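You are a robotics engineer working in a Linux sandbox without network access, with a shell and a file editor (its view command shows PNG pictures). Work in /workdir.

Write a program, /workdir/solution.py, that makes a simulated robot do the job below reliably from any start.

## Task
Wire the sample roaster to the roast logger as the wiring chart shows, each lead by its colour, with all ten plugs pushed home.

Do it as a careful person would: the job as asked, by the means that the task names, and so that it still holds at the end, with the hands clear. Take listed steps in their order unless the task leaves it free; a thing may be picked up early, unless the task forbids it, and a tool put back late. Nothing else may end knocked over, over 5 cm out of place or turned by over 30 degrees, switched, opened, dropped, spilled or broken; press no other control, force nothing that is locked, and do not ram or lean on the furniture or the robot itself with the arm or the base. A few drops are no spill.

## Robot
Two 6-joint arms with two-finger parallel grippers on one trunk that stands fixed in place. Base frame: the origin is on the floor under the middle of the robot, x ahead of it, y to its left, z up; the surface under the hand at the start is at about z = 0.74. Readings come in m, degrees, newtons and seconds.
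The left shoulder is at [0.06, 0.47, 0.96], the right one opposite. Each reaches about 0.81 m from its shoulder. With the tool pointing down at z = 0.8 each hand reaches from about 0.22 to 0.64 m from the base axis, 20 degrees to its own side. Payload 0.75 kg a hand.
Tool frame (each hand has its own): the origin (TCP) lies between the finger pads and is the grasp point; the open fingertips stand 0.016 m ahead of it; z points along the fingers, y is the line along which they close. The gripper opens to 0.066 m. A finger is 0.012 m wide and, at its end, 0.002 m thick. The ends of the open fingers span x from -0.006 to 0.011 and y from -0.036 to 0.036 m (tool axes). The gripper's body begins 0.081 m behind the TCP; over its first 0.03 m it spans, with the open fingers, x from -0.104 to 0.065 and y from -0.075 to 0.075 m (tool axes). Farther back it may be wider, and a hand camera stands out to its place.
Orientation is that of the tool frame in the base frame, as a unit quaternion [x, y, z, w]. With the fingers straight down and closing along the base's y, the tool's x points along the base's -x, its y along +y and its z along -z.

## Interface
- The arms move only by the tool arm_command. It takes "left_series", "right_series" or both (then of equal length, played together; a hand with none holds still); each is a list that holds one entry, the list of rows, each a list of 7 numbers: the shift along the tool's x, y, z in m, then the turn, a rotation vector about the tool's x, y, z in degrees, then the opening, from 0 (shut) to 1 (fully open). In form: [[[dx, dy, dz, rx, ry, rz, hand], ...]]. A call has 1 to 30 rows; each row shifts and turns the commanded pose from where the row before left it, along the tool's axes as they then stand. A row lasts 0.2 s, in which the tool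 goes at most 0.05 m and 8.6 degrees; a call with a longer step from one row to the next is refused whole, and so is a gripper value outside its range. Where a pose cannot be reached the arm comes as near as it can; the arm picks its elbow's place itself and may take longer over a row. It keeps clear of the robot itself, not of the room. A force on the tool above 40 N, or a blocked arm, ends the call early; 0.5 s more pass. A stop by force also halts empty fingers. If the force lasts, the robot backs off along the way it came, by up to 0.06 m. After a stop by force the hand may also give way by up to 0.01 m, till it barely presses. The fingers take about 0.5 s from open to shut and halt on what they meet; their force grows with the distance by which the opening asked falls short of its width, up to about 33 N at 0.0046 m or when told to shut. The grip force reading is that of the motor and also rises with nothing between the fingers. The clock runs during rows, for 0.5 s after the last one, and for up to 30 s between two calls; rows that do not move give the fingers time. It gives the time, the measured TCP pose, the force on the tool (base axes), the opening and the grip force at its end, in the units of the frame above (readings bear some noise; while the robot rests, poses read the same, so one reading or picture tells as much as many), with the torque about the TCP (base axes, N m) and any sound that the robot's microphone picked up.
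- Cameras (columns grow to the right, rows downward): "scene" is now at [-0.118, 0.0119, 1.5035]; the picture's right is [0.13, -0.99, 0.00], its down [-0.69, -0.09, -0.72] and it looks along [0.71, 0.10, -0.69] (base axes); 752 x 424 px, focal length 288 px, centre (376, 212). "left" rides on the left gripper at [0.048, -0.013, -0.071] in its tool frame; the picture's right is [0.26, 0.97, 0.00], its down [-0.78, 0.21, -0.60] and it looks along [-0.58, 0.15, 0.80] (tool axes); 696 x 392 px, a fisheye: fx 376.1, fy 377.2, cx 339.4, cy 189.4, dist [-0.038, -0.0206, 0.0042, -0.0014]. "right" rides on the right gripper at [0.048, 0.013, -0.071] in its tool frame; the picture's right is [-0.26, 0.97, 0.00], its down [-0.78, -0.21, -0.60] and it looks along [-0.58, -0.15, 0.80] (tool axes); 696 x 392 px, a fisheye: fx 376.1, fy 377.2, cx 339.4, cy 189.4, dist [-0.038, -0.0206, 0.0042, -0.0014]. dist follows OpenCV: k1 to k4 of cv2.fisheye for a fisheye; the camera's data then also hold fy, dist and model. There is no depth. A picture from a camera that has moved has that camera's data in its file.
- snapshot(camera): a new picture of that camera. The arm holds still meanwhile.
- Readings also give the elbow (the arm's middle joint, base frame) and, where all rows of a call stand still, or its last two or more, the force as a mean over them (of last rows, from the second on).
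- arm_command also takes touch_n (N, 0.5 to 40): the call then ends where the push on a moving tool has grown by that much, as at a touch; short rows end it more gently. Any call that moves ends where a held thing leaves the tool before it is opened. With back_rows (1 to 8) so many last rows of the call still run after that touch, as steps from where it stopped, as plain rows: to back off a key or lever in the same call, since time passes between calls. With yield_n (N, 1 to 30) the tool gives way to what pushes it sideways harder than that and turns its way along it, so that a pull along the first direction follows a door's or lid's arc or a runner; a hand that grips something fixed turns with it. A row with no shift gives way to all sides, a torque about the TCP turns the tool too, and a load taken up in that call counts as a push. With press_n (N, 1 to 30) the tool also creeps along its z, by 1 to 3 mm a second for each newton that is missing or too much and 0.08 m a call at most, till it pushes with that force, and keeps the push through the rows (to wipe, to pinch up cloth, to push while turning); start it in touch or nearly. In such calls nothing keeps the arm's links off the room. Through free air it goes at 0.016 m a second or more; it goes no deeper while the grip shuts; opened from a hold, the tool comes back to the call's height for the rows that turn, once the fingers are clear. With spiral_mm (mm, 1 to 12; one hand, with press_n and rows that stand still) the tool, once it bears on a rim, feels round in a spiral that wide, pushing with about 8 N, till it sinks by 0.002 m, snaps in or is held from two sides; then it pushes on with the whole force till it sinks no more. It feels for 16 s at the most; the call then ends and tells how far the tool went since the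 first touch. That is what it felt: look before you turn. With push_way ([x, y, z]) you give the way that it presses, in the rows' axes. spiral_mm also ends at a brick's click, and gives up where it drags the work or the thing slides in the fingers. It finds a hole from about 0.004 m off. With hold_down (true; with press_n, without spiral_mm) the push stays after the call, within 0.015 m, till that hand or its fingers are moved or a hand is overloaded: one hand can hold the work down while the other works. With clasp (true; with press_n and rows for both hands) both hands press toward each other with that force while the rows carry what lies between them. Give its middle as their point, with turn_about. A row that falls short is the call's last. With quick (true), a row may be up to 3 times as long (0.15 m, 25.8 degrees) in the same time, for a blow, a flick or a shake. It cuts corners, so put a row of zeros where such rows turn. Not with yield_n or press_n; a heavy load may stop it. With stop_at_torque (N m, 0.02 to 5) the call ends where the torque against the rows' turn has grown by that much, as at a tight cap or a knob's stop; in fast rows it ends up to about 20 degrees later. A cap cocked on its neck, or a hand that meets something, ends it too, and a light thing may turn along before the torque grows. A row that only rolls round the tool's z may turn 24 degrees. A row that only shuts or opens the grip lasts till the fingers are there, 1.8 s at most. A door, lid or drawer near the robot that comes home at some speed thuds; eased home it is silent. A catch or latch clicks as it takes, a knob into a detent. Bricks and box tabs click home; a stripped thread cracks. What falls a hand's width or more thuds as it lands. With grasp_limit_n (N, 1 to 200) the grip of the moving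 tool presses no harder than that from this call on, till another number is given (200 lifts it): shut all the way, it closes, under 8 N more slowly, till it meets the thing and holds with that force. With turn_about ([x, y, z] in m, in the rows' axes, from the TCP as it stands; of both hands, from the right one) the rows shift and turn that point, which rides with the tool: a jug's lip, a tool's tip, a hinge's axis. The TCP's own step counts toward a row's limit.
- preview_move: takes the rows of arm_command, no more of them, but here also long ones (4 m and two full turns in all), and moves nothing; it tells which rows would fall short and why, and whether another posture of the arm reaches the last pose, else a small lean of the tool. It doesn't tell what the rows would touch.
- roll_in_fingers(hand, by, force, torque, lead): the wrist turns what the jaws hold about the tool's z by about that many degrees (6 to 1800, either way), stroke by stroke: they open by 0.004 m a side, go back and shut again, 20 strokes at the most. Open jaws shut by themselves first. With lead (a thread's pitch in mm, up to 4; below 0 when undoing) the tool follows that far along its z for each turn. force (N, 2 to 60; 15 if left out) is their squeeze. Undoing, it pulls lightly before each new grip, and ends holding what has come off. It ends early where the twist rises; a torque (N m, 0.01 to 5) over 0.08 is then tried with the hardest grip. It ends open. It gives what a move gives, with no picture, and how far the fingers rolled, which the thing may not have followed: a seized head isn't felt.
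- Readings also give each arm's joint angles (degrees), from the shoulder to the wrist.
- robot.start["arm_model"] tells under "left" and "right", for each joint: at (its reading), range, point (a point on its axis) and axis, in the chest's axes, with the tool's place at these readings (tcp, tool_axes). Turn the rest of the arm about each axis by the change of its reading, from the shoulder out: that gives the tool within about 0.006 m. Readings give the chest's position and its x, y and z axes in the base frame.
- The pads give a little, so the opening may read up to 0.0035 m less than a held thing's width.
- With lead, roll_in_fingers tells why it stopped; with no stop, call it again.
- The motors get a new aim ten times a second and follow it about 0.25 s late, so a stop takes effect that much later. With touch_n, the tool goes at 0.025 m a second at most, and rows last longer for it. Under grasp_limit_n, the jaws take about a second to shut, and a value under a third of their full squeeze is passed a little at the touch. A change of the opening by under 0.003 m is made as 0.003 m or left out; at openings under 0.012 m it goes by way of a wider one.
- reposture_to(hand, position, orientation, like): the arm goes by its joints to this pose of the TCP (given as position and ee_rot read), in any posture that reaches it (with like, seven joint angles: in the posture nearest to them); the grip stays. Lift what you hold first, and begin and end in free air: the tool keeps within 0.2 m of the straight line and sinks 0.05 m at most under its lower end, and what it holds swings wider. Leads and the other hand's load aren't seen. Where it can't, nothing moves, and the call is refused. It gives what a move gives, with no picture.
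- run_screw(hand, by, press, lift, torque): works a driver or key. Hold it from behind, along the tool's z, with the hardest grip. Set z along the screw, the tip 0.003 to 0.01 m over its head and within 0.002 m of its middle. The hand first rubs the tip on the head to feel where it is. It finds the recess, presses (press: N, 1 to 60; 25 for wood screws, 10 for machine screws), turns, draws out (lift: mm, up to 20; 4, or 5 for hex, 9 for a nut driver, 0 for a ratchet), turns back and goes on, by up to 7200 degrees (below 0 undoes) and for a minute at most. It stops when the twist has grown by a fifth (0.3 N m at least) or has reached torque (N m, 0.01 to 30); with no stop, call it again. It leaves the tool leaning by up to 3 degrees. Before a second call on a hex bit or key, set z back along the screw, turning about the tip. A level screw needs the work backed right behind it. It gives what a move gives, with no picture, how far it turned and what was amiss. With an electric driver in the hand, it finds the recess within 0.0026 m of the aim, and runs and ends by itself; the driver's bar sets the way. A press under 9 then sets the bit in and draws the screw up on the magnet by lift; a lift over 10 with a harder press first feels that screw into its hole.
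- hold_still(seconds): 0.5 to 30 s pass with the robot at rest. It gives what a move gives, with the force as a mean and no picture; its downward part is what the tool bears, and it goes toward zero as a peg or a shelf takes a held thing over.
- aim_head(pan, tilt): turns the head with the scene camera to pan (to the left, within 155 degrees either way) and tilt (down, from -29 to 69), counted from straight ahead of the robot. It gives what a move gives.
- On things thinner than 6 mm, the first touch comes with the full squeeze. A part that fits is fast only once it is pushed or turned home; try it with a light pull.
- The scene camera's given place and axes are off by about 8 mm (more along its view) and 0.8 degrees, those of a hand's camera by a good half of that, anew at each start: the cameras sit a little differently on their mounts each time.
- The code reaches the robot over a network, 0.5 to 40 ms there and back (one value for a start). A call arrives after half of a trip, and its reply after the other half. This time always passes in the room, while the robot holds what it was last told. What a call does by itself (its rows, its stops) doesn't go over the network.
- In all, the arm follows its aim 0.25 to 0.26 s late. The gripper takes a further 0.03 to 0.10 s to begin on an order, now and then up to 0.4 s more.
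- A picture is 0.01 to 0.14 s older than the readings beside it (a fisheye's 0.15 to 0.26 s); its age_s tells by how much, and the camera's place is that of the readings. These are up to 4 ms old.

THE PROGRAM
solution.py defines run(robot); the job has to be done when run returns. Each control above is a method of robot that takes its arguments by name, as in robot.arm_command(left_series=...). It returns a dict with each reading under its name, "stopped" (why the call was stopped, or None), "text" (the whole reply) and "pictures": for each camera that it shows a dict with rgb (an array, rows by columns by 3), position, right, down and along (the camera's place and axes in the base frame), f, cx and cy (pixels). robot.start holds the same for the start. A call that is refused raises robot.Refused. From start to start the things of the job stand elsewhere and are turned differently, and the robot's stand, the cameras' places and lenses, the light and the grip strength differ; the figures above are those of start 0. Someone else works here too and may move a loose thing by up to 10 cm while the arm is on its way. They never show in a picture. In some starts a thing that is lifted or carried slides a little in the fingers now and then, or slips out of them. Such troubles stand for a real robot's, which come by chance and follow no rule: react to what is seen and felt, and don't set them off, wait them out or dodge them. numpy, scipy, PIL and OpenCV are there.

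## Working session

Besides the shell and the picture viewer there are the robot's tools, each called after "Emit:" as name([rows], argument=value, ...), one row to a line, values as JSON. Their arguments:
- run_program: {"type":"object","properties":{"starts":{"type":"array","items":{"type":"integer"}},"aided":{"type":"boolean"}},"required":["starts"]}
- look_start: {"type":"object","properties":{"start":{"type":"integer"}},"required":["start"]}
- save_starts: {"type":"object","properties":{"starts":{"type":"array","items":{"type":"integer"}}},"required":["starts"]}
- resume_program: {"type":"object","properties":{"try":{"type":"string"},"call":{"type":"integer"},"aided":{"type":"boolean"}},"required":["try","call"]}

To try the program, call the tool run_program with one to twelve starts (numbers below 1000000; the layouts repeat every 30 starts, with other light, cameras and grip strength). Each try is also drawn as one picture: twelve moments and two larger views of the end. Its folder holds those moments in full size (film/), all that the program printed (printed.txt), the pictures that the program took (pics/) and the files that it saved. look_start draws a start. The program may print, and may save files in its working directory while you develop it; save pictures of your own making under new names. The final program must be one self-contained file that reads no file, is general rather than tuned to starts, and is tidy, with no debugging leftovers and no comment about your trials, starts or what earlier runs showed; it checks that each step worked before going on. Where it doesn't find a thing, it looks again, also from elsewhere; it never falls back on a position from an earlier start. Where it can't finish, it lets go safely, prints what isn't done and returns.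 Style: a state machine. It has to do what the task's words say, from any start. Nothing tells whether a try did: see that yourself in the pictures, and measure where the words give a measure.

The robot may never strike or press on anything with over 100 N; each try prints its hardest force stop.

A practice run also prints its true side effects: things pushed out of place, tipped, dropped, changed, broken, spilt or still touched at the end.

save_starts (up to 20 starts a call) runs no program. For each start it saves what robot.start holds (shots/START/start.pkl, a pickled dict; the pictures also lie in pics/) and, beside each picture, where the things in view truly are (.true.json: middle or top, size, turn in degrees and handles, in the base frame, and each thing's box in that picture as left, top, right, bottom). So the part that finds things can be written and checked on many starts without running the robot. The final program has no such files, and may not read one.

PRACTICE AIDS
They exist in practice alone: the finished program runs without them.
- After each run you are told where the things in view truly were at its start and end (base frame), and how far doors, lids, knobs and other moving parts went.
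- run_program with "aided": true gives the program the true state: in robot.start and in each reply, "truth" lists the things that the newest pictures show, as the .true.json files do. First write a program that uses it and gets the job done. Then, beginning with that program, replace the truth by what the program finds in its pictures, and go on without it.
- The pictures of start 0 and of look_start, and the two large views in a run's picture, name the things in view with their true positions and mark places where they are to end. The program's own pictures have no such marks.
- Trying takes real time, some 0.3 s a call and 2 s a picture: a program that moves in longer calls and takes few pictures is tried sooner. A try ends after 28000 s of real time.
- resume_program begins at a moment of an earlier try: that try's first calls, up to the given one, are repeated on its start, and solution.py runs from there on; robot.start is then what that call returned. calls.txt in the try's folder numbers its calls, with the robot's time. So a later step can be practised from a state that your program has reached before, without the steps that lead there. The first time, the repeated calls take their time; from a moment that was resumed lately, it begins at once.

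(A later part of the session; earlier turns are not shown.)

```bash
cd /workdir && ls && wc -l src/*.py && cat build.sh && cat src/p1_base.py src/p2_arm.py
```

```text
build.sh
pics
runs
shots
solution.py
src
start0
tmp
  136 src/p1_base.py
  232 src/p2_arm.py
  117 src/p3_sight.py
  353 src/p4_things.py
   96 src/p5_calib.py
  299 src/p6_plugs.py
   60 src/p7_chart.py
  356 src/p8_job.py
 1649 total
#!/bin/bash
cd /workdir; for f in src/p*.py; do cat $f; echo; echo; done > solution.py
if [ -n "$1" ]; then cat tmp/dev.py tmp/$1.py >> solution.py; fi
"""Wire the sample roaster to the roast logger as the wiring chart shows."""

import functools
import itertools
from dataclasses import dataclass, field

import cv2
import numpy as np
from scipy import ndimage
from scipy.optimize import least_squares, linear_sum_assignment
from scipy.spatial.transform import Rotation

MM = 1e-3
DEG = np.pi / 180
UP = np.array([0.0, 0.0, 1.0])
TABLE_Z = 0.74


# ---------------------------------------------------------------- geometry

def turn(vector):
    """Rotation matrix of a rotation vector in radians."""
    return cv2.Rodrigues(np.array(vector, float))[0]


def turn_vector(matrix):
    return Rotation.from_matrix(matrix).as_rotvec()


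def unit(v):
    return v / np.maximum(np.linalg.norm(v, axis=-1, keepdims=True), 1e-12)


def orthonormal(matrix):
    u, _, vt = np.linalg.svd(matrix)
    return u @ vt


def wrap(angle):
    return (angle + np.pi) % (2 * np.pi) - np.pi


class Pose:
    """A rigid frame: axes R (columns) and origin p."""

    def __init__(self, R=None, p=(0, 0, 0)):
        self.R = np.eye(3) if R is None else R
        self.p = np.array(p, float)

    def __matmul__(self, other):
        return Pose(self.R @ other.R, self(other.p))

    def __call__(self, points):
        return np.asarray(points) @ self.R.T + self.p

    def inv(self):
        return Pose(self.R.T, -self.R.T @ self.p)

    def shifted(self, shift):
        return Pose(self.R, self.p + shift)

    def toward(self, other, part):
        return Pose(turn(part * turn_vector(other.R @ self.R.T)) @ self.R, self.p + part * (other.p - self.p))

    def gap(self, other):
        """Distance and angle to another pose."""
        return np.linalg.norm(other.p - self.p), np.linalg.norm(turn_vector(other.R @ self.R.T))

    @property
    def yaw(self):
        return np.arctan2(self.R[1, 0], self.R[0, 0])

    @property
    def roll(self):
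        return np.arctan2(self.R[2, 1], self.R[2, 2])


def level(p, yaw=0.0):
    return Pose(turn(UP * yaw), p)


def hand_axes(yaw, tilt, lean=0.0):
    """Fingers down, swung forward by tilt along the heading yaw and leant about that heading."""
    return turn(UP * yaw) @ turn([lean, 0, 0]) @ turn([0, -tilt, 0]) @ np.diag([-1.0, 1.0, -1.0])


def sample(image, pixels, outside=0.0):
    pixels = pixels.astype(np.float32)
    return cv2.remap(image, pixels[..., 0], pixels[..., 1], cv2.INTER_LINEAR,
                     borderMode=cv2.BORDER_CONSTANT, borderValue=(outside,) * 4)


class Picture:
    """A camera picture with its lens model and the camera's stated pose."""

    def __init__(self, data):
        self.rgb = np.asarray(data["rgb"], np.float32)
        self.pose = Pose(orthonormal(np.array([data["right"], data["down"], data["along"]], float).T),
                         data["position"])
        self.focal = np.array([data["f"], data.get("fy", data["f"])])
        self.centre = np.array([data["cx"], data["cy"]])
        self.dist = data.get("dist")

    def _stretch(self, angle):
        k, a = self.dist, angle * angle
        return 1 + a * (k[0] + a * (k[1] + a * (k[2] + a * k[3])))

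    def pixels(self, points):
        """Pixels of points given in the camera's frame."""
        if self.dist is None:
            return points[..., :2] / points[..., 2:] * self.focal + self.centre
        radius = np.maximum(np.linalg.norm(points[..., :2], axis=-1, keepdims=True), 1e-12)
        angle = np.arctan2(radius, points[..., 2:])
        return points[..., :2] / radius * angle * self._stretch(np.minimum(angle, 1.3)) * self.focal + self.centre

    def project(self, eye, points):
        return self.pixels((np.asarray(points) - eye.p) @ eye.R)

    def rays(self, pixels):
        flat = (np.asarray(pixels, float) - self.centre) / self.focal
        if self.dist is None:
            return unit(np.concatenate([flat, np.ones_like(flat[..., :1])], -1))
        angle = radius = np.linalg.norm(flat, axis=-1, keepdims=True)
        for _ in range(8):
            angle = radius / self._stretch(np.minimum(angle, 1.3))
        return np.concatenate([unit(flat) * np.sin(angle), np.cos(angle)], -1)

    def on_level(self, eye, pixels, height):
        rays = self.rays(pixels) @ eye.R.T
        return eye.p + rays * (height - eye.p[2]) / rays[..., 2:]

    def holds(self, pixels, margin=2):
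        size = np.array(self.rgb.shape[1::-1])
        return np.all((pixels > margin) & (pixels < size - 1 - margin), axis=-1)


# ---------------------------------------------------------------- arms

JOINTS = [0, 1, 3, 4, 5, 6]
DEAD_BAND = np.array([0.15, 0.85, 0.45, 0.25, 0.28, 0.22]) * DEG
STIFFNESS = np.array([2.3, 2.3, 2.3, 0.8, 0.8, 0.8]) / DEG
FULL_OPENING = 0.066
PADS = Pose(p=[2.9 * MM, 0, 1.6 * MM])  # the hand's frame, on the fingers' middle line, in the tool's


class Trouble(Exception):
    """A step did not come off."""


class Chain:
    """Kinematics of one arm, as its motors read it."""

    def __init__(self, model, chest):
        self.at = np.radians(model["at"])[JOINTS]
        self.limits = np.radians(model["range"])[JOINTS]
        self.points = chest(np.array(model["point"])[JOINTS])
        self.axes = unit(np.array(model["axis"])[JOINTS]) @ chest.R.T
        self.tcp = chest @ Pose(orthonormal(np.array(model["tool_axes"]).T), model["tcp"])

    def _links(self, q):
        R, p, axes, points = np.eye(3), np.zeros(3), [], []
        for axis, point, angle in zip(self.axes, self.points, q - self.at):
            axes.append(R @ axis)
            points.append(R @ point + p)
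            R = R @ turn(axis * angle)
            p = points[-1] - R @ point
        return Pose(R, p) @ self.tcp, np.array(axes), np.array(points)

    def forward(self, q):
        return self._links(q)[0]

    def jacobian(self, q):
        pose, axes, points = self._links(q)
        return pose, np.vstack([np.cross(axes, pose.p - points).T, axes.T])

    def inverse(self, goal, q):
        """Joint angles near q for a pose, or None."""
        for _ in range(30):
            pose, J = self.jacobian(q)
            error = np.r_[goal.p - pose.p, turn_vector(goal.R @ pose.R.T)]
            if np.abs(error).max() < 2e-5:
                return q
            step = np.linalg.solve(J.T @ J + 1e-6 * np.eye(6), J.T @ error)
            q = q + step * min(1, 0.4 / np.abs(step).max())
        return None

    def posture(self, goal):
        """Joint angles for a pose with the elbow up and the wrist bent downward, or None."""
        wrist = goal(self.tcp.inv()(self.points[4]))
        reach = wrist - self.points[0]
        q = np.array([np.arctan2(reach[1], reach[0]) * self.axes[0, 2], 0.3, 1.5, 0, 0, 0])
        for _ in range(12):
            pose, axes, points = self._links(q)
            if np.linalg.norm(wrist - points[4]) < 1e-4:
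                frame = np.array([axes[3], axes[4], np.cross(axes[3], axes[4])]).T
                q[3:] = Rotation.from_matrix(frame.T @ goal.R @ pose.R.T @ frame).as_euler("XYX")
                return self.inverse(goal, q * [1, 1, 1, 1, 1, np.sign(axes[3] @ axes[5])])
            q[:3] += np.clip(np.linalg.solve(np.cross(axes[:3], points[4] - points[:3]).T, wrist - points[4]), -0.5, 0.5)
        return None


class Arm:
    """Moves the true fingers: corrects the joints' zero errors and takes up their friction."""

    def __init__(self, robot, side):
        self.robot, self.side = robot, side
        self.sign = 1 if side == "left" else -1
        start = robot.start
        self.chain = Chain(start["arm_model"][side], Pose(np.array(start["chest axes"]).T, start["chest position"]))
        self.opening, self.held, self.snapped = FULL_OPENING, None, False
        self.read(start)
        self.aim = self.q.copy()
        self.slack = np.zeros(6)
        self.zero = np.zeros(6)
        self.stated_mount = self.chain.forward(self.q).inv() @ Picture(start["pictures"][side]).pose
        self.mount = self.stated_mount
        self.light = None

    def read(self, reply):
        self.reply = reply
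        rough = np.radians(reply[self.side + "_joint angles"])[JOINTS]
        pose = Pose(Rotation.from_quat(reply[self.side + "_ee_rot"]).as_matrix(), reply[self.side + "_position"])
        fine = self.chain.inverse(pose, rough)
        self.q = fine if fine is not None and np.abs(fine - rough).max() < DEG else rough
        self.width = reply[self.side + "_grip_width"]
        self.force = np.array(reply[self.side + "_wrist_force"])
        self.snapped |= "snap" in reply["text"].partition("heard:")[2]

    def eye(self, q=None):
        return self.chain.forward((self.q if q is None else q) + self.zero) @ self.mount

    def hand(self, q=None):
        return self.chain.forward((self.q if q is None else q) + self.zero) @ PADS

    @property
    def eye_in_hand(self):
        return PADS.inv() @ self.mount

    def solve(self, hand, near=None):
        """Motor angles that put the fingers at a pose, or None."""
        goal = hand @ PADS.inv()
        q = self.chain.posture(goal) if near is None else self.chain.inverse(goal, near + self.zero)
        return None if q is None or self.leeway(q - self.zero) < 0 else q - self.zero

    def leeway(self, q):
        """How far a posture is from the joints' limits, a stretched elbow and a straight wrist."""
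        if q is None:
            return -np.inf
        limits = self.chain.limits
        return min(np.min(q - limits[:, 0]) - 2 * DEG, np.min(limits[:, 1] - q) - 2 * DEG,
                   (q[2] - 24 * DEG) / 2, (q[4] - 8 * DEG) / 2)

    def plan(self, poses, start=None, step=0.03):
        """Joint path along straight lines through the poses, or None."""
        q = self.q if start is None else start
        here, path = self.hand(q), []
        for goal in poses:
            distance, angle = here.gap(goal)
            count = int(max(1, np.ceil(distance / step), np.ceil(angle / (7 * DEG))))
            for k in range(1, count + 1):
                nxt = self.solve(here.toward(goal, k / count), q)
                if nxt is None or np.abs(nxt - q).max() > 30 * DEG:
                    return None
                q = nxt
                path.append(q)
            here = goal
        return path

    def sweep(self, start, end, step):
        """Joint path that turns the joints evenly from one posture to another."""
        count = int(max(self.hand(start).gap(self.hand(end))[0] / step, np.abs(end - start).max() / (7 * DEG))) + 1
        return list(np.linspace(start, end, count + 1)[1:])

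    def _rows(self, aims):
        rows, here = [], self.chain.forward(self.aim)
        for aim in aims:
            goal = self.chain.forward(aim)
            distance, angle = here.gap(goal)
            count = int(max(1, np.ceil(distance / 0.048), np.ceil(angle / (8.4 * DEG))))
            for nxt in [here.toward(goal, k / count) for k in range(1, count + 1)]:
                step = here.inv() @ nxt
                rows.append([*step.p, *turn_vector(step.R) / DEG])
                here = nxt
        return rows

    def send(self, rows, **options):
        grip = self.opening / FULL_OPENING
        rows = [[float(v) for v in row] + [grip] for row in rows]
        for k in range(0, len(rows), 30):
            self.read(self.robot.arm_command(**{self.side + "_series": [rows[k:k + 30]]}, **options))
            if self.reply["stopped"]:
                break
        return self.reply["stopped"]

    def command(self, aims, rest=1, **options):
        """Give the motors these aims in turn; returns why the call was stopped, if it was."""
        before, lead = self.q, self.aim - self.slack
        stopped = self.send(self._rows(aims) + [np.zeros(6)] * rest, **options)
        self.aim = aims[-1]
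        self.slack = np.clip(self.aim - lead - (self.q - before), -DEAD_BAND, DEAD_BAND)
        if stopped or "short by" in self.reply["text"]:
            self.resync()
        return stopped

    def resync(self):
        self.aim, self.slack = self.q.copy(), np.zeros(6)

    def follow(self, path, **options):
        """Run along a joint path, leading each joint by its friction."""
        bias, slack, last, aims = self.aim - self.slack - self.q, self.slack, self.q, []
        for q in path:
            moves = np.abs(q - last) > 0.07 * DEG
            slack = np.where(moves, np.sign(q - last) * DEAD_BAND, slack)
            last = np.where(moves, q, last)
            aims.append(last + slack + bias)
        return self.command(aims, **options)

    def run(self, path, rest=1):
        if path is None:
            raise Trouble(f"the {self.side} arm has no way there")
        stopped = self.follow(path, rest=rest)
        if stopped:
            raise Trouble(f"the {self.side} arm was stopped: {stopped}")

    def go(self, *poses, step=0.03, rest=1):
        self.run(self.plan(poses, step=step), rest)

    def go_first(self, *poses, step=0.03, rest=2):
        """Go to the first of these poses that can be reached in a straight line."""
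        self.run(next(filter(None, (self.plan([pose], step=step) for pose in poses)), None), rest)

    def nudge(self, point, shift, twist=(0, 0, 0), force=(0, 0, 0)):
        """A small step about a point, with more force there; returns why it was stopped, if it was."""
        pose, J = self.chain.jacobian(self.q + self.zero)
        lever = point - pose.p
        step = np.linalg.solve(J, np.r_[shift - np.cross(twist, lever), twist])
        return self.command([self.aim + step + J.T @ np.r_[force, np.cross(lever, force)] / STIFFNESS])

    def creep(self, goal, tip, end, step, touch, lag=2.5 * MM):
        """Move a frame in the hand along the x axis of a goal frame, steering it on to that line.

        Even steps one way keep the joints sliding, which holds the line best. Ends at x = end, at a stop
        or where, beyond x = touch, the hand falls behind; returns the tip's frame in the goal's.
        """
        behind, off = 0.0, goal.inv() @ self.hand() @ tip
        for _ in range(int(1.3 * (end - off.p[0]) / step) + 6):
            if off.p[0] > end - 0.4 * step or behind > (lag if off.p[0] > touch else 8 * MM):
                break
            twist = turn_vector(off.R) * -0.4 * (off.p[0] < min(end - 2 * step, touch) - 3 * step)
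            if self.nudge(goal(off.p), goal.R @ [step, *(-0.55 * off.p[1:])], goal.R @ twist):
                return goal.inv() @ self.hand() @ tip
            before, off = off, goal.inv() @ self.hand() @ tip
            behind = max(0.0, behind + 0.8 * step - (off.p[0] - before.p[0]))
        return off

    def relax(self):
        """Take the push off the fingers."""
        self.command([self.q], rest=2)
        self.resync()

    def set_opening(self, opening, rest=4):
        self.opening = opening
        return self.send([np.zeros(6)] * rest)

    def look(self):
        return Picture(self.robot.snapshot(camera=self.side)["pictures"][self.side])
```

```bash
cd /workdir && cat src/p4_things.py
```

```text
# ---------------------------------------------------------------- the things of the job

DEVICES = ("roaster", "logger")
COLOURS = ("yellow", "green", "white", "blue", "red")
PIN_LENGTH = {"yellow": 14 * MM, "green": 14 * MM, "white": 14 * MM, "blue": 10 * MM, "red": 10 * MM}

# A device's frame is at its middle socket with x into the face; a plug's is in its body with x along the pin.
SOCKET_Z = TABLE_Z + 42.5 * MM
SOCKET_PLACES = np.array([[0, y * MM, 0] for y in (100, 50, 0, -50, -100)])
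DISC_RADIUS = 9 * MM
FACE_HALF_WIDTH = 132.5 * MM
PLUG_Z = TABLE_Z + 7 * MM
PLUG_NOSE = 14 * MM
PLUG_WIDTH = 14 * MM
PLUG = [rounded_box([PLUG_NOSE, 7 * MM, 7 * MM], 2.9 * MM), rod((-PLUG_NOSE, 4.05 * MM), (-24.5 * MM, 2.7 * MM))]
CORD_STUB = rod((-24 * MM, 2.1 * MM), (-42 * MM, 2.1 * MM))
FINGER_END = np.array([[5.6, 0, 16.3], [-5.6, 0, 16.3], [12.5, 4, -40], [-12.5, 1, -40], [16.5, 25, -40],
                       [-16.5, 25, -40]]) * MM
FINGER_ROOT = np.array(list(itertools.product((-35, 13), (12, 42), (-39, -80)))) * MM
AHEAD_OF_PLUG = 38 * MM * np.array([[np.cos(a), np.sin(a), 0] for a in np.arange(-45, 46, 3) * DEG])


def grid(xs, ys, zs):
    return np.squeeze(np.stack(np.meshgrid(xs, ys, zs, indexing="ij"), -1))


def finger_covers(arm, picture):
    """The outlines of the fingers' parts in their own camera's picture, the end on the camera's side first."""
    covers = []
    for part, side in itertools.product((FINGER_END, FINGER_ROOT), (-arm.sign, arm.sign)):
        corners = (part + [0, arm.width / 2 + 0.3 * MM, 0]) * [1, side, 1]
        edges = np.concatenate([np.linspace(a, b, 8) for a, b in itertools.combinations(corners, 2)])
        covers.append(hull(picture.project(arm.eye_in_hand, edges)))
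    return covers


def open_bench(picture, eye, points, room, covers=()):
    """Which points on the bench a camera sees past the devices and the covers."""
    mask = np.ones(picture.rgb.shape[:2], np.uint8)
    for cover in covers:
        cv2.fillConvexPoly(mask, np.round(cover).astype(np.int32), 0)
    free = sample(mask, picture.project(eye, points)) > 0
    for height in np.arange(0, 0.09, 0.02):
        above = points + (eye.p - points) * height / (eye.p[2] - points[..., 2:])
        for frame in room.frames.values():
            local = frame.inv()(above)
            free &= (local[..., 0] < 0) | (np.abs(local[..., 1]) > FACE_HALF_WIDTH + 4 * MM)
    return free


def peaks(score, apart, least):
    """Indices of the local maxima above least, the highest first."""
    tops = np.argwhere((score == cv2.dilate(score, np.ones((apart, apart), np.uint8))) & (score > least))
    kept = []
    for top in sorted(map(tuple, tops), key=lambda top: -score[top]):
        if all(np.hypot(*np.subtract(top, other)) > apart / 2 for other in kept):
            kept.append(top)
    return kept


def face_tint(rgb, light, device):
    """1 where pixels have the colour of a device's front."""
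    if device == "logger":
        return np.clip(2.5 * light.tint(rgb, "white"), 0, 1)
    return np.clip(2.5 * light.tint(rgb, device), 0, 1) * (rgb[..., 0] < 0.8 * light.grey[0])


def find_devices(picture):
    """Rough frames of the roaster and the logger, which stand side by side, from their fronts' feet; or None."""
    cell = 3 * MM
    points = grid(np.arange(0.3, 0.85, cell), np.arange(-0.7, 0.7, cell), TABLE_Z)
    top = sample(picture.rgb, picture.project(picture.pose, points))
    light = Light(picture, picture.pose, grid(np.arange(0.25, 0.5, 0.01), np.arange(-0.3, 0.3, 0.01), TABLE_Z))
    deep, wide, _ = np.moveaxis(grid(np.arange(-20, 21) * cell, np.abs(np.arange(-52, 53)) * cell, 0), -1, 0)
    inside = (wide < FACE_HALF_WIDTH) & (deep >= 0) & (deep < 50 * MM)
    before = (wide < FACE_HALF_WIDTH) & (deep < 0) & (deep > -40 * MM)
    beside = (wide > FACE_HALF_WIDTH) & (deep >= 0) & (deep < 25 * MM)
    kernel = inside / inside.sum() - 1.5 * before / before.sum() - 0.5 * beside / beside.sum()
    places, allowed = {}, True
    for name in DEVICES:
        score = cv2.filter2D(face_tint(top, light, name), -1, kernel) * allowed
        if score.max() < 0.1:
            return None
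        places[name] = np.r_[points.reshape(-1, 3)[score.argmax(), :2], SOCKET_Z]
        off = np.abs(points - places[name])
        allowed = (off[..., 0] < 0.06) & (off[..., 1] > 2 * FACE_HALF_WIDTH) & (off[..., 1] < 0.5)
    along = places["roaster"] - places["logger"]
    return {name: level(place, -np.arctan(along[0] / along[1])) for name, place in places.items()}


def plug_fields(picture, light, colour):
    """Fields that are high on a plug: its colour alone, then with the glare that may wash that out."""
    shown = light.tint(picture.rgb, colour)
    return [shown] if colour == "white" else [shown, shown + np.maximum(light.tint(picture.rgb, "white"), 0)]


def colour_of(picture, eye, light, plug, covers):
    """The colour of a plug, from its whole outline and from its back, on which no glare falls."""
    shown = dict.fromkeys(COLOURS, 0.0)
    for part, hidden in ((PLUG[0] * 0.9, []), (PLUG[0] * [0, 0.9, 0.9] - [PLUG_NOSE, 0, 0], [PLUG[1]])):
        mask = np.zeros(picture.rgb.shape[:2], np.uint8)
        for k, polygon in enumerate([hull(picture.project(eye, plug(body))) for body in [part, *hidden]] + covers):
            cv2.fillConvexPoly(mask, np.round(polygon).astype(np.int32), int(k == 0))
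        for colour in COLOURS:
            shown[colour] = max(shown[colour], light.tint(picture.rgb[mask > 0], colour).sum() / (mask.sum() + 5))
    shown["white"] = 0.19
    return max(shown, key=shown.get)


def spot_plugs(picture, eye, shown, points, free):
    """Plugs lying on the free part of a grid of points: (score, frame), the likeliest first."""
    cell = points[1, 0, 0] - points[0, 0, 0]
    top = np.clip(1.5 * sample(shown, picture.project(eye, points)), 0, 1)
    size = int(round(6 * MM / cell)) * 2 + 1
    reach, shift = int(45 * MM / cell), int(9 * MM / cell)
    padded, soft, found = np.pad(top, reach + shift, "edge"), cv2.blur(top, (3, 3)), []
    blobs = (cv2.blur(top, (size, size)) - cv2.blur(top, (4 * size, 4 * size))) * free
    for row, column in peaks(blobs, int(30 * MM / cell) | 1, 0.25)[:8]:
        window = padded[row:row + 2 * (reach + shift) + 1, column:column + 2 * (reach + shift) + 1]
        middle, fits = points[row, column], []
        for yaw in np.arange(0, 360, 5) * DEG:
            frame, masks = level([*middle[:2], PLUG_Z], yaw), []
            for body in (*PLUG, CORD_STUB):
                rays = frame(body) - eye.p
                flat = eye.p + rays * (middle[2] - eye.p[2]) / rays[:, 2:] - middle
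                corners = np.round(hull(flat[:, 1::-1] / cell + reach) * 16).astype(np.int32)
                masks.append(cv2.fillConvexPoly(np.zeros((2 * reach + 1,) * 2, np.uint8), corners, 1, shift=4) > 0)
            body, tail = masks[0], (masks[1] | masks[2]) & ~masks[0]
            rim = (cv2.dilate(body.astype(np.uint8), np.ones((size, size))) > 0) & ~body & ~tail
            kernel = 0.75 * body / body.sum() + 0.25 * tail / max(tail.sum(), 1) - rim / rim.sum()
            score = cv2.matchTemplate(window, kernel.astype(np.float32), cv2.TM_CCORR)
            frame = frame.shifted([*(np.array(np.unravel_index(score.argmax(), score.shape)) - shift) * cell, 0])
            ahead = sample(soft, (frame(AHEAD_OF_PLUG) - points[0, 0])[None, :, 1::-1] / cell)
            fits.append((float(score.max() - 0.3 * ahead.max()), frame))
        found.append(max(fits, key=lambda fit: fit[0]))
    return sorted(found, key=lambda item: -item[0])


def fit_plug(picture, eye, shown, guess, spread, covers, reaches, roll=0.0):
    """A plug's frame near a guess that is rolled about the pin, and the share of its outline that was found."""
    def moved(x):
        return guess @ Pose(turn(x[3:]) @ turn([roll, 0, 0]), x[:3])

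    cord = hull(picture.project(eye, guess(rod((-23 * MM, 3.5 * MM), (-40 * MM, 5 * MM)))))
    x, share = fit_outline(picture, shown, PLUG, lambda x: moved(x).inv() @ eye,
                           np.array(spread) * [MM, MM, MM, DEG, DEG, DEG], reaches, [*covers, cord])
    return moved(x), share


def disc_field(picture, device):
    """High on a socket's disc, low on the front round it."""
    red = np.log(cv2.GaussianBlur(picture.rgb[..., 0], (0, 0), 0.6) + 12)
    return red if device == "roaster" else -red


def spot_discs(picture, eye, device):
    """Socket discs in the plane of a device's front; eye is in the device's frame."""
    points = grid(0, np.arange(-0.2, 0.2, MM), np.arange(-0.1, 0.1, MM))
    front = sample(disc_field(picture, device), picture.project(eye, points))
    score = np.zeros_like(front)
    for radius in DISC_RADIUS / MM * np.array([0.78, 0.88, 1, 1.13, 1.28]):
        steps = np.arange(-int(1.45 * radius), int(1.45 * radius) + 1)
        distance = np.hypot(steps[:, None], steps)
        ring = ((distance < steps[-1] + 0.3) & (distance > 0.45 * radius)).astype(np.float32)
        disc = np.clip(radius - distance + 0.5, 0, 1)
        disc = (disc - np.average(disc, weights=ring)) * ring
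        spread = cv2.filter2D(front ** 2, -1, ring) - cv2.filter2D(front, -1, ring) ** 2 / ring.sum()
        match = cv2.filter2D(front, -1, disc / np.linalg.norm(disc))
        score = np.maximum(score, match / np.sqrt(np.maximum(spread, 0) + ring.sum() * 0.03 ** 2))
    return [points[top] for top in peaks(score.astype(np.float32), 21, 0.7)]


def fit_disc(picture, eye, device, place, covers=(), reaches=(4, 3, 2), spread=3 * MM):
    """The pixel of a disc's middle near a place, and the share of its rim that was found."""
    ray = unit(place - eye.p)
    across = np.linalg.svd(ray[None])[2]

    def eye_of(x):
        return eye.shifted(-place - x @ across)

    x, share = fit_outline(picture, disc_field(picture, device), [rod((0, DISC_RADIUS))], eye_of,
                           np.array([0.2 * np.linalg.norm(place - eye.p), spread, spread]), reaches, covers)
    return picture.project(eye_of(x), np.zeros(3)), share


def whole_row(discs):
    """Five of the discs that stand evenly in a row, from left to right, or None."""
    for first, last in itertools.permutations(discs, 2):
        if 0.15 < first[1] - last[1] < 0.28 and abs(first[2] - last[2]) < 0.06:
            gaps = np.linalg.norm(np.linspace(first, last, 5)[:, None] - np.array(discs), axis=-1)
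            if gaps.min(1).max() < 9 * MM:
                return [discs[k] for k in gaps.argmin(1)]
    return None


def sight_sockets(picture, eye, device, doubt):
    """{index: pixel} of the sockets in view. With no bound for the eye's error, all five must show."""
    discs = spot_discs(picture, eye, device)
    if doubt is None:
        pairs = enumerate(whole_row(discs) or [])
    else:
        pairs = [(k, disc) for k, place in enumerate(SOCKET_PLACES) for disc in discs
                 if np.linalg.norm(disc - place) < doubt]
    fits = {k: fit_disc(picture, eye, device, disc) for k, disc in pairs}
    return {k: pixel for k, (pixel, share) in fits.items() if share > 0.7}


# ---------------------------------------------------------------- keeping clear

def mirrored(*points):
    return np.array([[x, y * a, z] for x, y, z in points for a in (-1, 1)]) * MM


HAND_BODY = np.concatenate([
    mirrored(*[(x, y, z) for x in (-20, 20) for y in (15, 35, 55, 76) for z in (-81, -105)]),
    mirrored((64, 28, -72), (64, 0, -72), (45, 28, -70), (64, 28, -100)),
    mirrored(*[(x, y, z) for x, z in ((-75, -110), (-108, -104), (-108, -135), (-70, -150)) for y in (8, 25)]),
    mirrored(*[(x, 35, z) for x in (-35, 35) for z in (-130, -170, -215)])])
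FINGER_BULK = mirrored(*[(side * np.interp(-z, (-16, 5, 28, 50), (6, 10, 15, 20)),
                          np.interp(-z, (-16, 5, 28, 50), (2, 11, 20, 27)), z)
                         for z in (16, 6, -5, -16, -28, -39, -50, -70) for side in (-1, 0, 1)])
HELD_BULK = np.array([[28, 0, 0], [14, 7, 0], [14, -7, 0], [0, 0, -7], [-24, 0, 0]]) * MM
BLOCKS = {"platform": [((-300, -620, 0), (182, 620, 834))],
          "roaster": [((0, -134, -42), (220, 134, 44)), ((28, -75, 44), (220, 95, 300)),
                      ((110, -134, 44), (220, 0, 300))],
          "logger": [((0, -134, -42), (115, 134, 44)), ((115, -165, -42), (220, 165, 330))],
          "plug": [((-42, -8, -8), (0, 8, 8))]}
# Turns of the waist, shoulder and elbow that take a hand up and back.
DETOURS = np.array([[0, 0, 0], [0, -3, 3], [0, -6, 12], [0, -12, 6], [0, -22, 22], [15, -12, 20], [-15, -12, 20]]) * DEG


@dataclass(eq=False)
class End:
    """One end of a lead and the socket that it belongs in."""
    colour: str
    device: str
    socket: int
    seated: bool = False  # its pin is in the socket
    roll: float = 0.0
    snapped: bool = False  # it was heard to latch
    home: bool = False  # it was checked and found pushed home
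    gap: float = None  # how far from the front it showed when it was freshly pushed home
    pushes: int = 0
    tries: int = 0
    arm: Arm = None  # the one that pushes it home

    def judge(self, gap):
        """Tell from the gap that shows before the front whether the plug is home, and whether it is still latched."""
        if self.gap is None and gap < (2.2 if self.snapped else 0.7) * MM:
            self.gap, self.snapped = gap, True
        self.home = self.gap is not None and gap < self.gap + 1.3 * MM
        self.snapped &= gap < (self.gap or 0) + 3 * MM

    def __str__(self):
        return f"the {self.colour} plug for socket {self.socket + 1} of the {self.device}"


@dataclass
class Room:
    """Where the devices stand and which plugs stick out of them."""
    frames: dict
    ends: list = field(default_factory=list)

    @property
    def middle(self):
        return np.mean([frame.p for frame in self.frames.values()], 0)

    def socket(self, end):
        return self.frames[end.device] @ Pose(p=SOCKET_PLACES[end.socket])

    def side(self, end):
        """1 if an end's device is the left one, else -1."""
        return np.sign(self.frames[end.device].p[1] - self.middle[1])

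    def under_lead(self, end, place):
        """Whether a place on the bench is where an end's lead arches down from its socket."""
        x, y, _ = self.socket(end).inv()(place)
        return x > -0.15 and abs(y) < 25 * MM

    def without(self, end):
        return Room(self.frames, [other for other in self.ends if other is not end])

    def seated_plugs(self):
        return [self.socket(end) @ Pose(p=[-PLUG_NOSE, 0, 0]) for end in self.ends if end.seated]

    def clearance(self, hand, opening, held=None):
        """The least distance from a hand and its plug to the devices, the seated plugs and the robot's platform."""
        fingers = FINGER_BULK + np.sign(FINGER_BULK) * [0, max(opening, PLUG_WIDTH) / 2, 0]
        points = hand(np.concatenate([HAND_BODY, fingers] + ([] if held is None else [held(HELD_BULK)])))
        least = points[:len(HAND_BODY), 2].min() - TABLE_Z
        plugs = [("plug", self.socket(end)) for end in self.ends if end.seated]
        for name, frame in [("platform", Pose()), *self.frames.items(), *plugs]:
            local = frame.inv()(points)
            for low, high in np.array(BLOCKS[name]) * MM:
                outside = np.maximum(low - local, local - high)
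                gaps = np.linalg.norm(np.maximum(outside, 0), axis=1) + np.minimum(outside.max(1), 0)
                least = min(least, gaps.min())
        return least


def route(arm, goal, room, step=0.04):
    """The shortest clear joint path to a pose, by way of up to two places higher up or farther back; or None."""
    def clearance(hand):
        return room.clearance(hand, arm.opening, arm.held)

    @functools.cache
    def leg(a, b):
        path = arm.sweep(postures[a], postures[b], step)
        return all(hand.p[2] > floor and clearance(hand) > keep for hand in map(arm.hand, path)) and path

    def length(way):
        return np.linalg.norm(np.diff(postures[list(way)], axis=0) * [3, 3, 3, 1, 1, 1], axis=1).sum() + 0.1 * len(way)

    here, ends = arm.hand(), [arm.q, arm.solve(goal)]
    if ends[1] is None:
        return None
    keep = min(20 * MM, clearance(here) - 3 * MM, clearance(goal) - 3 * MM)
    floor = min(here.p[2], goal.p[2], TABLE_Z + 0.1) - 8 * MM
    vias = [np.r_[a[:3] + detour, b[3:]] for detour in DETOURS for a, b in itertools.product(ends, repeat=2)]
    postures = np.array(ends + [q for q in vias if arm.leeway(q) > 0])
    ways = [(0, *way, 1) for count in range(3) for way in itertools.permutations(range(2, len(postures)), count)]
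    for way in sorted(ways, key=length):
        pairs = list(zip(way, way[1:]))
        if all(leg(*pair) for pair in sorted(pairs, key=min)):
            return [q for pair in pairs for q in leg(*pair)]
    return None


def travel(arm, goal, room, rest=2, step=0.04):
    arm.run(route(arm, goal, room, step), rest)


def viewpoint(arm, point, axes, distance, angle):
    """The hand's pose from which a point shows midway between the fingers, at an angle ahead of their direction.

    At less than about 22 degrees it shows clear of the fingertips.
    """
    eye = arm.eye_in_hand.p
    return Pose(axes, point - axes @ (eye + distance * np.array([-np.sin(angle), -eye[1] / 0.11, np.cos(angle)])))


def look_at(arm, room, point, axes, distance=0.2, angle=19 * DEG):
    """A picture of a point from a hand camera, with the hand turned as near to these axes as it can be."""
    reach = point - arm.chain.points[0]
    easy = Pose(hand_axes(np.arctan2(reach[1], reach[0]), 15 * DEG))
    for farther, part in itertools.product((1, 1.25), (0, 0.25, 0.5, 0.75, 1)):
        hand = viewpoint(arm, point, Pose(axes).toward(easy, part).R, farther * distance, angle)
        if arm.leeway(arm.solve(hand)) > 2 * DEG and room.clearance(hand, arm.opening) > 10 * MM:
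            path = route(arm, hand, room)
            if path:
                arm.run(path, rest=2)
                return arm.look()
    raise Trouble(f"the {arm.side} hand cannot look there")
```

```bash
cd /workdir && cat src/p6_plugs.py
```

```text
# ---------------------------------------------------------------- finding plugs

def survey_bench(picture, eye, room, colour):
    """The loose plugs of a colour that the scene camera shows: (score, frame), the likeliest first."""
    middle = room.middle
    points = grid(np.arange(0.19, middle[0] + 0.08, 2 * MM), middle[1] + np.arange(-0.56, 0.56, 2 * MM),
                  PLUG_Z + 3 * MM)
    free = open_bench(picture, eye, points, room)
    inner = (np.abs(points[..., 1] - middle[1]) < 0.3) & (points[..., 0] > 0.25)
    light = Light(picture, eye, points[free & inner][::9])
    plain = np.abs(np.log((sample(picture.rgb, picture.project(eye, points)) + 1) / light.grey)).max(-1) < 0.3
    free &= cv2.blur(plain.astype(np.float32), (35, 35)) > 0.2
    free &= ~behind_seated(eye, points, room, colour)
    return spot_plugs(picture, eye, light.tint(picture.rgb, colour), points, free)


def behind_seated(eye, points, room, colour):
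    """Which points on the bench a seated plug of this colour hides."""
    hidden = np.zeros(points.shape[:2], bool)
    for end in room.ends:
        if end.seated and end.colour == colour:
            for x in (-10 * MM, -30 * MM):
                ray = unit(room.socket(end)([x, 0, 0]) - eye.p)
                hidden |= np.linalg.norm(np.cross(points - eye.p, ray), axis=-1) < 22 * MM
    return hidden


def sight_plug(arm, picture, colour, guess):
    """A lying plug's frame from a hand camera, at a guess, and the share of its outline that was found.

    The twist of its cord may hold a plug up on an edge.
    """
    eye, covers, best = arm.eye(), finger_covers(arm, picture), (None, 0.6)
    fields = plug_fields(picture, arm.light, colour)
    for roll in (0, 30, -30):
        start = level([*guess.p[:2], PLUG_Z + abs(roll) / 20 * MM], guess.yaw)
        for shown in fields:
            plug, share = fit_plug(picture, eye, shown, start, (6, 6, 1.2, 5 + abs(roll) / 3, 4, 12), covers,
                                   (10, 6, 3, 2, 2), roll * DEG)
            share -= 0.08 * bool(roll)
            if (share > best[1] and np.linalg.norm(plug.p - guess.p) < 10 * MM
                    and colour_of(picture, eye, arm.light, plug, covers) == colour):
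                best = (plug, share)
        if best[1] > 0.85:
            break
    return best


def seek_plug(arm, picture, colour, place, room):
    """The frame of a plug that lies anywhere round a place, from a hand camera; or None."""
    eye, steps = arm.eye(), np.arange(-0.14, 0.14, 1.5 * MM)
    points = grid(place[0] + steps, place[1] + steps, PLUG_Z + 3 * MM)
    free = open_bench(picture, eye, points, room, finger_covers(arm, picture))
    free &= ~behind_seated(eye, points, room, colour)
    if free.sum() < 500:
        return None
    arm.light = Light(picture, eye, points[free & (np.linalg.norm(points - place, axis=-1) < 0.07)]
                          if free[70:117, 70:117].sum() > 500 else points[free])
    spots = [spot for shown in plug_fields(picture, arm.light, colour)
             for score, spot in spot_plugs(picture, eye, shown, points, free)[:3] if score > 0.2]
    return max((sight_plug(arm, picture, colour, spot) for spot in spots), key=lambda fit: fit[1], default=[None])[0]


def squared(held):
    """A plug's frame in the hand with its sides flat on the pads."""
    side = np.sign(held.R[1, 1])
    return Pose(hand_axes(0, np.arctan2(held.R[2, 0], -held.R[0, 0])).T * [1, side, side], held.p * [1, 0, 1])


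def sight_held(arm, picture, colour):
    """The held plug's frame in the hand's, near where it was or where it may have slid to; or None."""
    fields, covers, best = plug_fields(picture, arm.light, colour), finger_covers(arm, picture)[:1], (0.6, None)
    for pitch, along, down, shown in itertools.product((0, -18, 18), (0, -6, 6), (0, 4), fields):
        guess = squared(arm.held) @ Pose(turn([0, pitch * DEG, 0]), [along * MM, 0, -down * MM])
        held, share = fit_plug(picture, arm.eye_in_hand, shown, guess, (3, 0.7, 3, 2, 8, 1.5), covers,
                               (14, 8, 4, 2, 2))
        if share > best[0]:
            best = (share, held)
        if share > 0.85:
            break
    return best[1]


def sight_front(arm, picture, device, frame, plugs):
    """A device's frame, set right by the sockets that show past the fingers and past plugs; or None."""
    eye, body = frame.inv() @ arm.eye(), np.concatenate([PLUG[0] * 1.05, rod((28 * MM, 2.5 * MM))])
    covers = finger_covers(arm, picture) + [hull(picture.project(arm.eye(), plug(body))) for plug in plugs]
    discs = [rod((0, DISC_RADIUS)) + place for place in SOCKET_PLACES]
    x, share = fit_outline(picture, disc_field(picture, device), discs, lambda x: eye.shifted(-x),
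                           np.full(3, 2 * MM), (12, 6, 3, 2), covers)
    return frame @ Pose(p=x) if share > 0.4 else None


def sight_seated(arm, picture, socket, end):
    """The frame of an end's plug in its socket, or None."""
    guess, best = socket @ Pose(turn([end.roll, 0, 0]), [-PLUG_NOSE, 0, 0]), (0.55, None)
    for out, shown in itertools.product((0, 5, 10), plug_fields(picture, arm.light, end.colour)):
        plug, share = fit_plug(picture, arm.eye(), shown, guess @ Pose(p=[-out * MM, 0, 0]), (4, 1.2, 0.6, 8, 2, 2),
                               finger_covers(arm, picture), (8, 4, 2, 2))
        if share > best[0]:
            best = (share, plug)
    return best[1]


# ---------------------------------------------------------------- ways to hold a plug

PICK_OPENING = 25 * MM
REGRIP_OPENING = 22 * MM
TILTS = np.radians([44, 38, 32, 26, 20, 14, 7, 0, -12, -24, -36])
BEST_TILT = 32
ENTERED = 3.5 * MM
ALONG_FINGERS = Pose(turn([0, -np.pi / 2, 0]))


def grip_pose(plug, tilt, lean):
    """The hand on a lying plug with its fingertips down at the bench."""
    axes = hand_axes(plug.yaw, tilt, lean)
    tips = np.array([[x, y, 16 * MM] for x in (-5.2 * MM, 5.2 * MM) for y in (-10 * MM, 10 * MM)]) @ axes.T
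    across = turn(UP * plug.yaw) @ turn([lean, 0, 0])
    hand = Pose(axes, plug.p + across @ [3 * MM, 0, -4 * MM] - axes[:, 2] * 16 * MM)
    floor = plug.p[2] - PLUG_WIDTH / 2
    return hand.shifted(across[:, 2] * max(0, floor - hand.p[2] - tips[:, 2].min()) / across[2, 2])


def by_body(tilt):
    """A plug in the hand as it is after a plain grip."""
    plug = level([0, 0, PLUG_Z])
    return grip_pose(plug, tilt, 0).inv() @ plug


def backed(hand, distance):
    return hand.shifted(-hand.R[:, 2] * distance)


def pin_tip(held, colour):
    return held @ Pose(p=[PLUG_NOSE + PIN_LENGTH[colour], 0, 0])


def push_line(arm, room, end, held):
    """The socket's frame, rolled about the pin so that the arm pushes with a bent elbow and wrist, or None.

    Returns first a measure of how awkward that posture still is.
    """
    best = (np.inf, None)
    for roll in range(-48, 49, 8):
        line = room.socket(end) @ Pose(turn([roll * DEG, 0, 0]))
        hands = [line @ Pose(p=[x, 0, 0]) @ held.inv() for x in (-PLUG_NOSE, -0.07)]
        if room.clearance(hands[0], 0) < MM or hands[0](HAND_BODY)[:, 2].min() < TABLE_Z + 17 * MM:
            continue
        postures = [arm.solve(hand) for hand in hands]
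        if min(map(arm.leeway, postures)) > 0.5 * DEG:
            (_, shoulder, elbow, *_), wrist = postures[0] / DEG, min(q[4] for q in postures) / DEG
            cost = abs(roll - end.roll / DEG) if end.seated else 0.3 * abs(roll)
            cost += 0.4 * max(0, 32 - wrist) + 0.06 * max(0, 70 - elbow) ** 2 + max(0, shoulder - 60)
            if cost < best[0]:
                best = (cost, line)
    return best


def push_costs(arm, room, end):
    """How awkward the push at a socket would be, for each tilt of the fingers on the plug."""
    return {tilt: max(push_line(arm, room, end, by_body(tilt) @ Pose(turn([0, pitch * DEG, 0])))[0] for pitch in (-2, 2))
            if tilt >= 0 else np.inf for tilt in TILTS}


def best_push(arm, room, end):
    """How awkward the best push at a socket is, and the tilt of the fingers for it."""
    return min((cost + abs(tilt / DEG - BEST_TILT), tilt) for tilt, cost in push_costs(arm, room, end).items())


@dataclass
class Grip:
    """A way to take a lying plug: on its body or back on its cord, from behind or from the pin's side."""
    tilt: float
    lean: float
    opening: float
    swing: float = 0.0
    back: float = 0.0
    aside: float = 0.0

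    def pose(self, plug):
        flat = level(plug.p, plug.yaw)
        return grip_pose(level(flat([-self.back, self.aside, 0]), plug.yaw + self.swing), self.tilt, self.lean)

    def cost(self, plug):
        """How far it is from the best grip, which has the pads flat on the plug's sides."""
        askew = abs(wrap(4 * (self.lean - plug.roll * np.cos(self.swing))) / 4) / DEG * (self.back == 0)
        return abs(self.tilt / DEG - BEST_TILT) + 0.3 * abs(self.lean) / DEG + 0.7 * askew + 3 * max(0, askew - 18)


def choose_grip(arm, plug, room, costs=None, missed=()):
    """An arm's best grip on a lying plug, fit for a push if that push's costs are given; or None.

    Where grips have been missed, it takes hold somewhere else along the plug and its cord.
    """
    kinds = [(0, 6 * MM, PICK_OPENING), (15, 1.5 * MM, 20 * MM)]
    if costs is None:
        costs = dict.fromkeys(TILTS, 0)
        kinds.append((60, 1.5 * MM, 20 * MM, np.pi))
        kinds += [(100 + back + 5 * abs(aside), MM, 16 * MM, swing, back * MM, aside * MM)
                  for swing in (0, np.pi) for back in (27, 45) for aside in (0, -4, 4)]
    grips = [(extra + cost, gap, Grip(tilt, lean * DEG, *kind)) for extra, gap, *kind in kinds
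             for lean in range(-30, 31, 6) for tilt, cost in costs.items() if cost < min(costs.values()) + 35]
    grips = [(cost + sum(200 * (grip.back == miss.back) for miss in missed), gap, grip) for cost, gap, grip in grips]
    for _, gap, grip in sorted(grips, key=lambda item: item[0] + item[2].cost(plug)):
        hand = grip.pose(plug)
        if all(room.clearance(pose, grip.opening) > gap for pose in (hand, backed(hand, 0.04))):
            q = arm.solve(hand)
            if arm.leeway(q) > 3 * DEG and arm.plan([backed(hand, 0.04)], q):
                return grip
    return None


def clutter(picture, eye, spot):
    """How much the scene camera shows lying where a plug and the fingers round it would come."""
    points = spot(grid(np.arange(-40, 41, 2) * MM, np.arange(-30, 31, 2) * MM, -5 * MM))
    seen = np.log(sample(picture.rgb, picture.project(eye, points)) + 10)
    return np.abs(seen - np.median(seen, (0, 1))).max(-1)[8:-8, 4:-4].mean()


def choose_spot(carrier, room, end, picture, eye):
    """A free place on the bench for the held plug, at best one from which its arm can take it to its socket."""
    device, here, side = room.frames[end.device].p, (carrier.hand() @ carrier.held).p, room.side(end)
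    anchors = [room.socket(other).p for other in room.ends if other.seated and other.colour == end.colour]
    spots = [level([x, device[1] + side * y, PLUG_Z], side * yaw * DEG) for yaw in (25, 50, -20)
             for x in np.arange(0.28, device[0] - 0.08, 0.02) for y in np.arange(-0.2, 0.25, 0.03)]
    spots = [spot for spot in spots if all(np.linalg.norm(spot.p - anchor) < 0.46 for anchor in anchors)
             and not any(room.under_lead(other, spot.p) for other in room.ends if other is not end)]
    spare, costs = None, push_costs(end.arm, room, end)
    for spot in sorted(spots, key=lambda spot: clutter(picture, eye, spot) + 0.08 * np.linalg.norm(spot.p - here)):
        hand = spot @ carrier.held.inv()
        if room.clearance(hand, PICK_OPENING) > 10 * MM and all(
                carrier.leeway(carrier.solve(pose)) > 3 * DEG for pose in (hand, hand.shifted(UP * 0.04))):
            grips = (choose_grip(end.arm, level(spot.p, spot.yaw + swing * DEG), room, costs) for swing in (-12, 12))
            if all(grip and abs(grip.lean) < 10 * DEG for grip in grips):
                return spot
            spare = spare or spot
    return spare


# ---------------------------------------------------------------- hand work

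def close_on(arm, hand, plug):
    """Go in along the fingers to a pose and shut them on a plug."""
    arm.go(backed(hand, 0.025), backed(hand, 0.017), step=0.004)
    off = arm.creep(hand @ ALONG_FINGERS, ALONG_FINGERS, MM, 2 * MM, touch=-5 * MM, lag=1.5 * MM)
    if off.p[0] < -8 * MM:
        raise Trouble("something is in the way of the fingers")
    arm.set_opening(0, rest=5)
    if not holds_plug(arm):
        raise Trouble("the fingers shut on nothing")
    arm.held = arm.hand().inv() @ plug


def holds_plug(arm):
    return arm.opening == 0 and arm.width > 0.8 * MM


def holds_squarely(arm):
    return arm.opening == 0 and abs(arm.width - PLUG_WIDTH + MM) < 1.6 * MM


def let_go(arm):
    """Open the fingers where they are and draw them away."""
    arm.relax()
    arm.set_opening(max(arm.opening, arm.width + 9 * MM) if arm.opening == 0 else arm.opening)
    arm.held, hand = None, arm.hand()
    arm.go_first(backed(hand, 0.04), hand.shifted(UP * 0.04), backed(hand, 0.02), step=0.006)


def lay_down(arm, spot):
    """Lower the held plug on to the bench from above a spot."""
    down = Pose(turn([0, np.pi / 2, 0]))
    arm.go(*(spot.shifted(UP * height) @ arm.held.inv() for height in (0.028, 0.018)), step=0.006)
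    arm.creep(spot @ down, arm.held @ down, MM, 2 * MM, touch=-6 * MM, lag=1.5 * MM)


def press(arm, line, tip, pin, vigour=0.5, latched=False):
    """Push harder step by step till the plug has snapped home, a latched one firmly; returns how deep the pin went.

    The push points from the middle of the grip at the pin, so that the plug does not tip in the fingers.
    Vigour scales the last steps. A pin that stays on the socket's rim, or a plug that slides in the grip, ends it early.
    """
    off, gain, arm.snapped = line.inv() @ arm.hand() @ tip, 0.0, arm.snapped or latched
    across, way = off.p[1:], unit(line(off.p) - arm.hand()([0, 0, arm.held.p[2] / 2 + 4 * MM]))
    for step in range(24):
        snapped = arm.snapped
        size = np.interp(np.linalg.norm(arm.force), (26, 34), (1, vigour))
        shift = line.R @ [0.4 * MM + gain, *(0.5 * (across - off.p[1:]))]
        stopped = arm.nudge(line(off.p), size * shift, force=2.5 * size * way)
        before, off = off, line.inv() @ arm.hand() @ tip
        gain = 0 if arm.snapped else np.clip(off.p[0] - before.p[0], 0, 2 * MM)
        on_rim = step >= 2 and off.p[0] < min(0.5 * MM * (step + 1), ENTERED)
        done = snapped and (not latched or np.linalg.norm(arm.force) > 28)
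        if stopped or done or on_rim or off.p[0] > pin + 7 * MM:
            break
    if stopped and arm.snapped and not latched:
        return press(arm, line, tip, pin, latched=True)
    return off.p[0]
```

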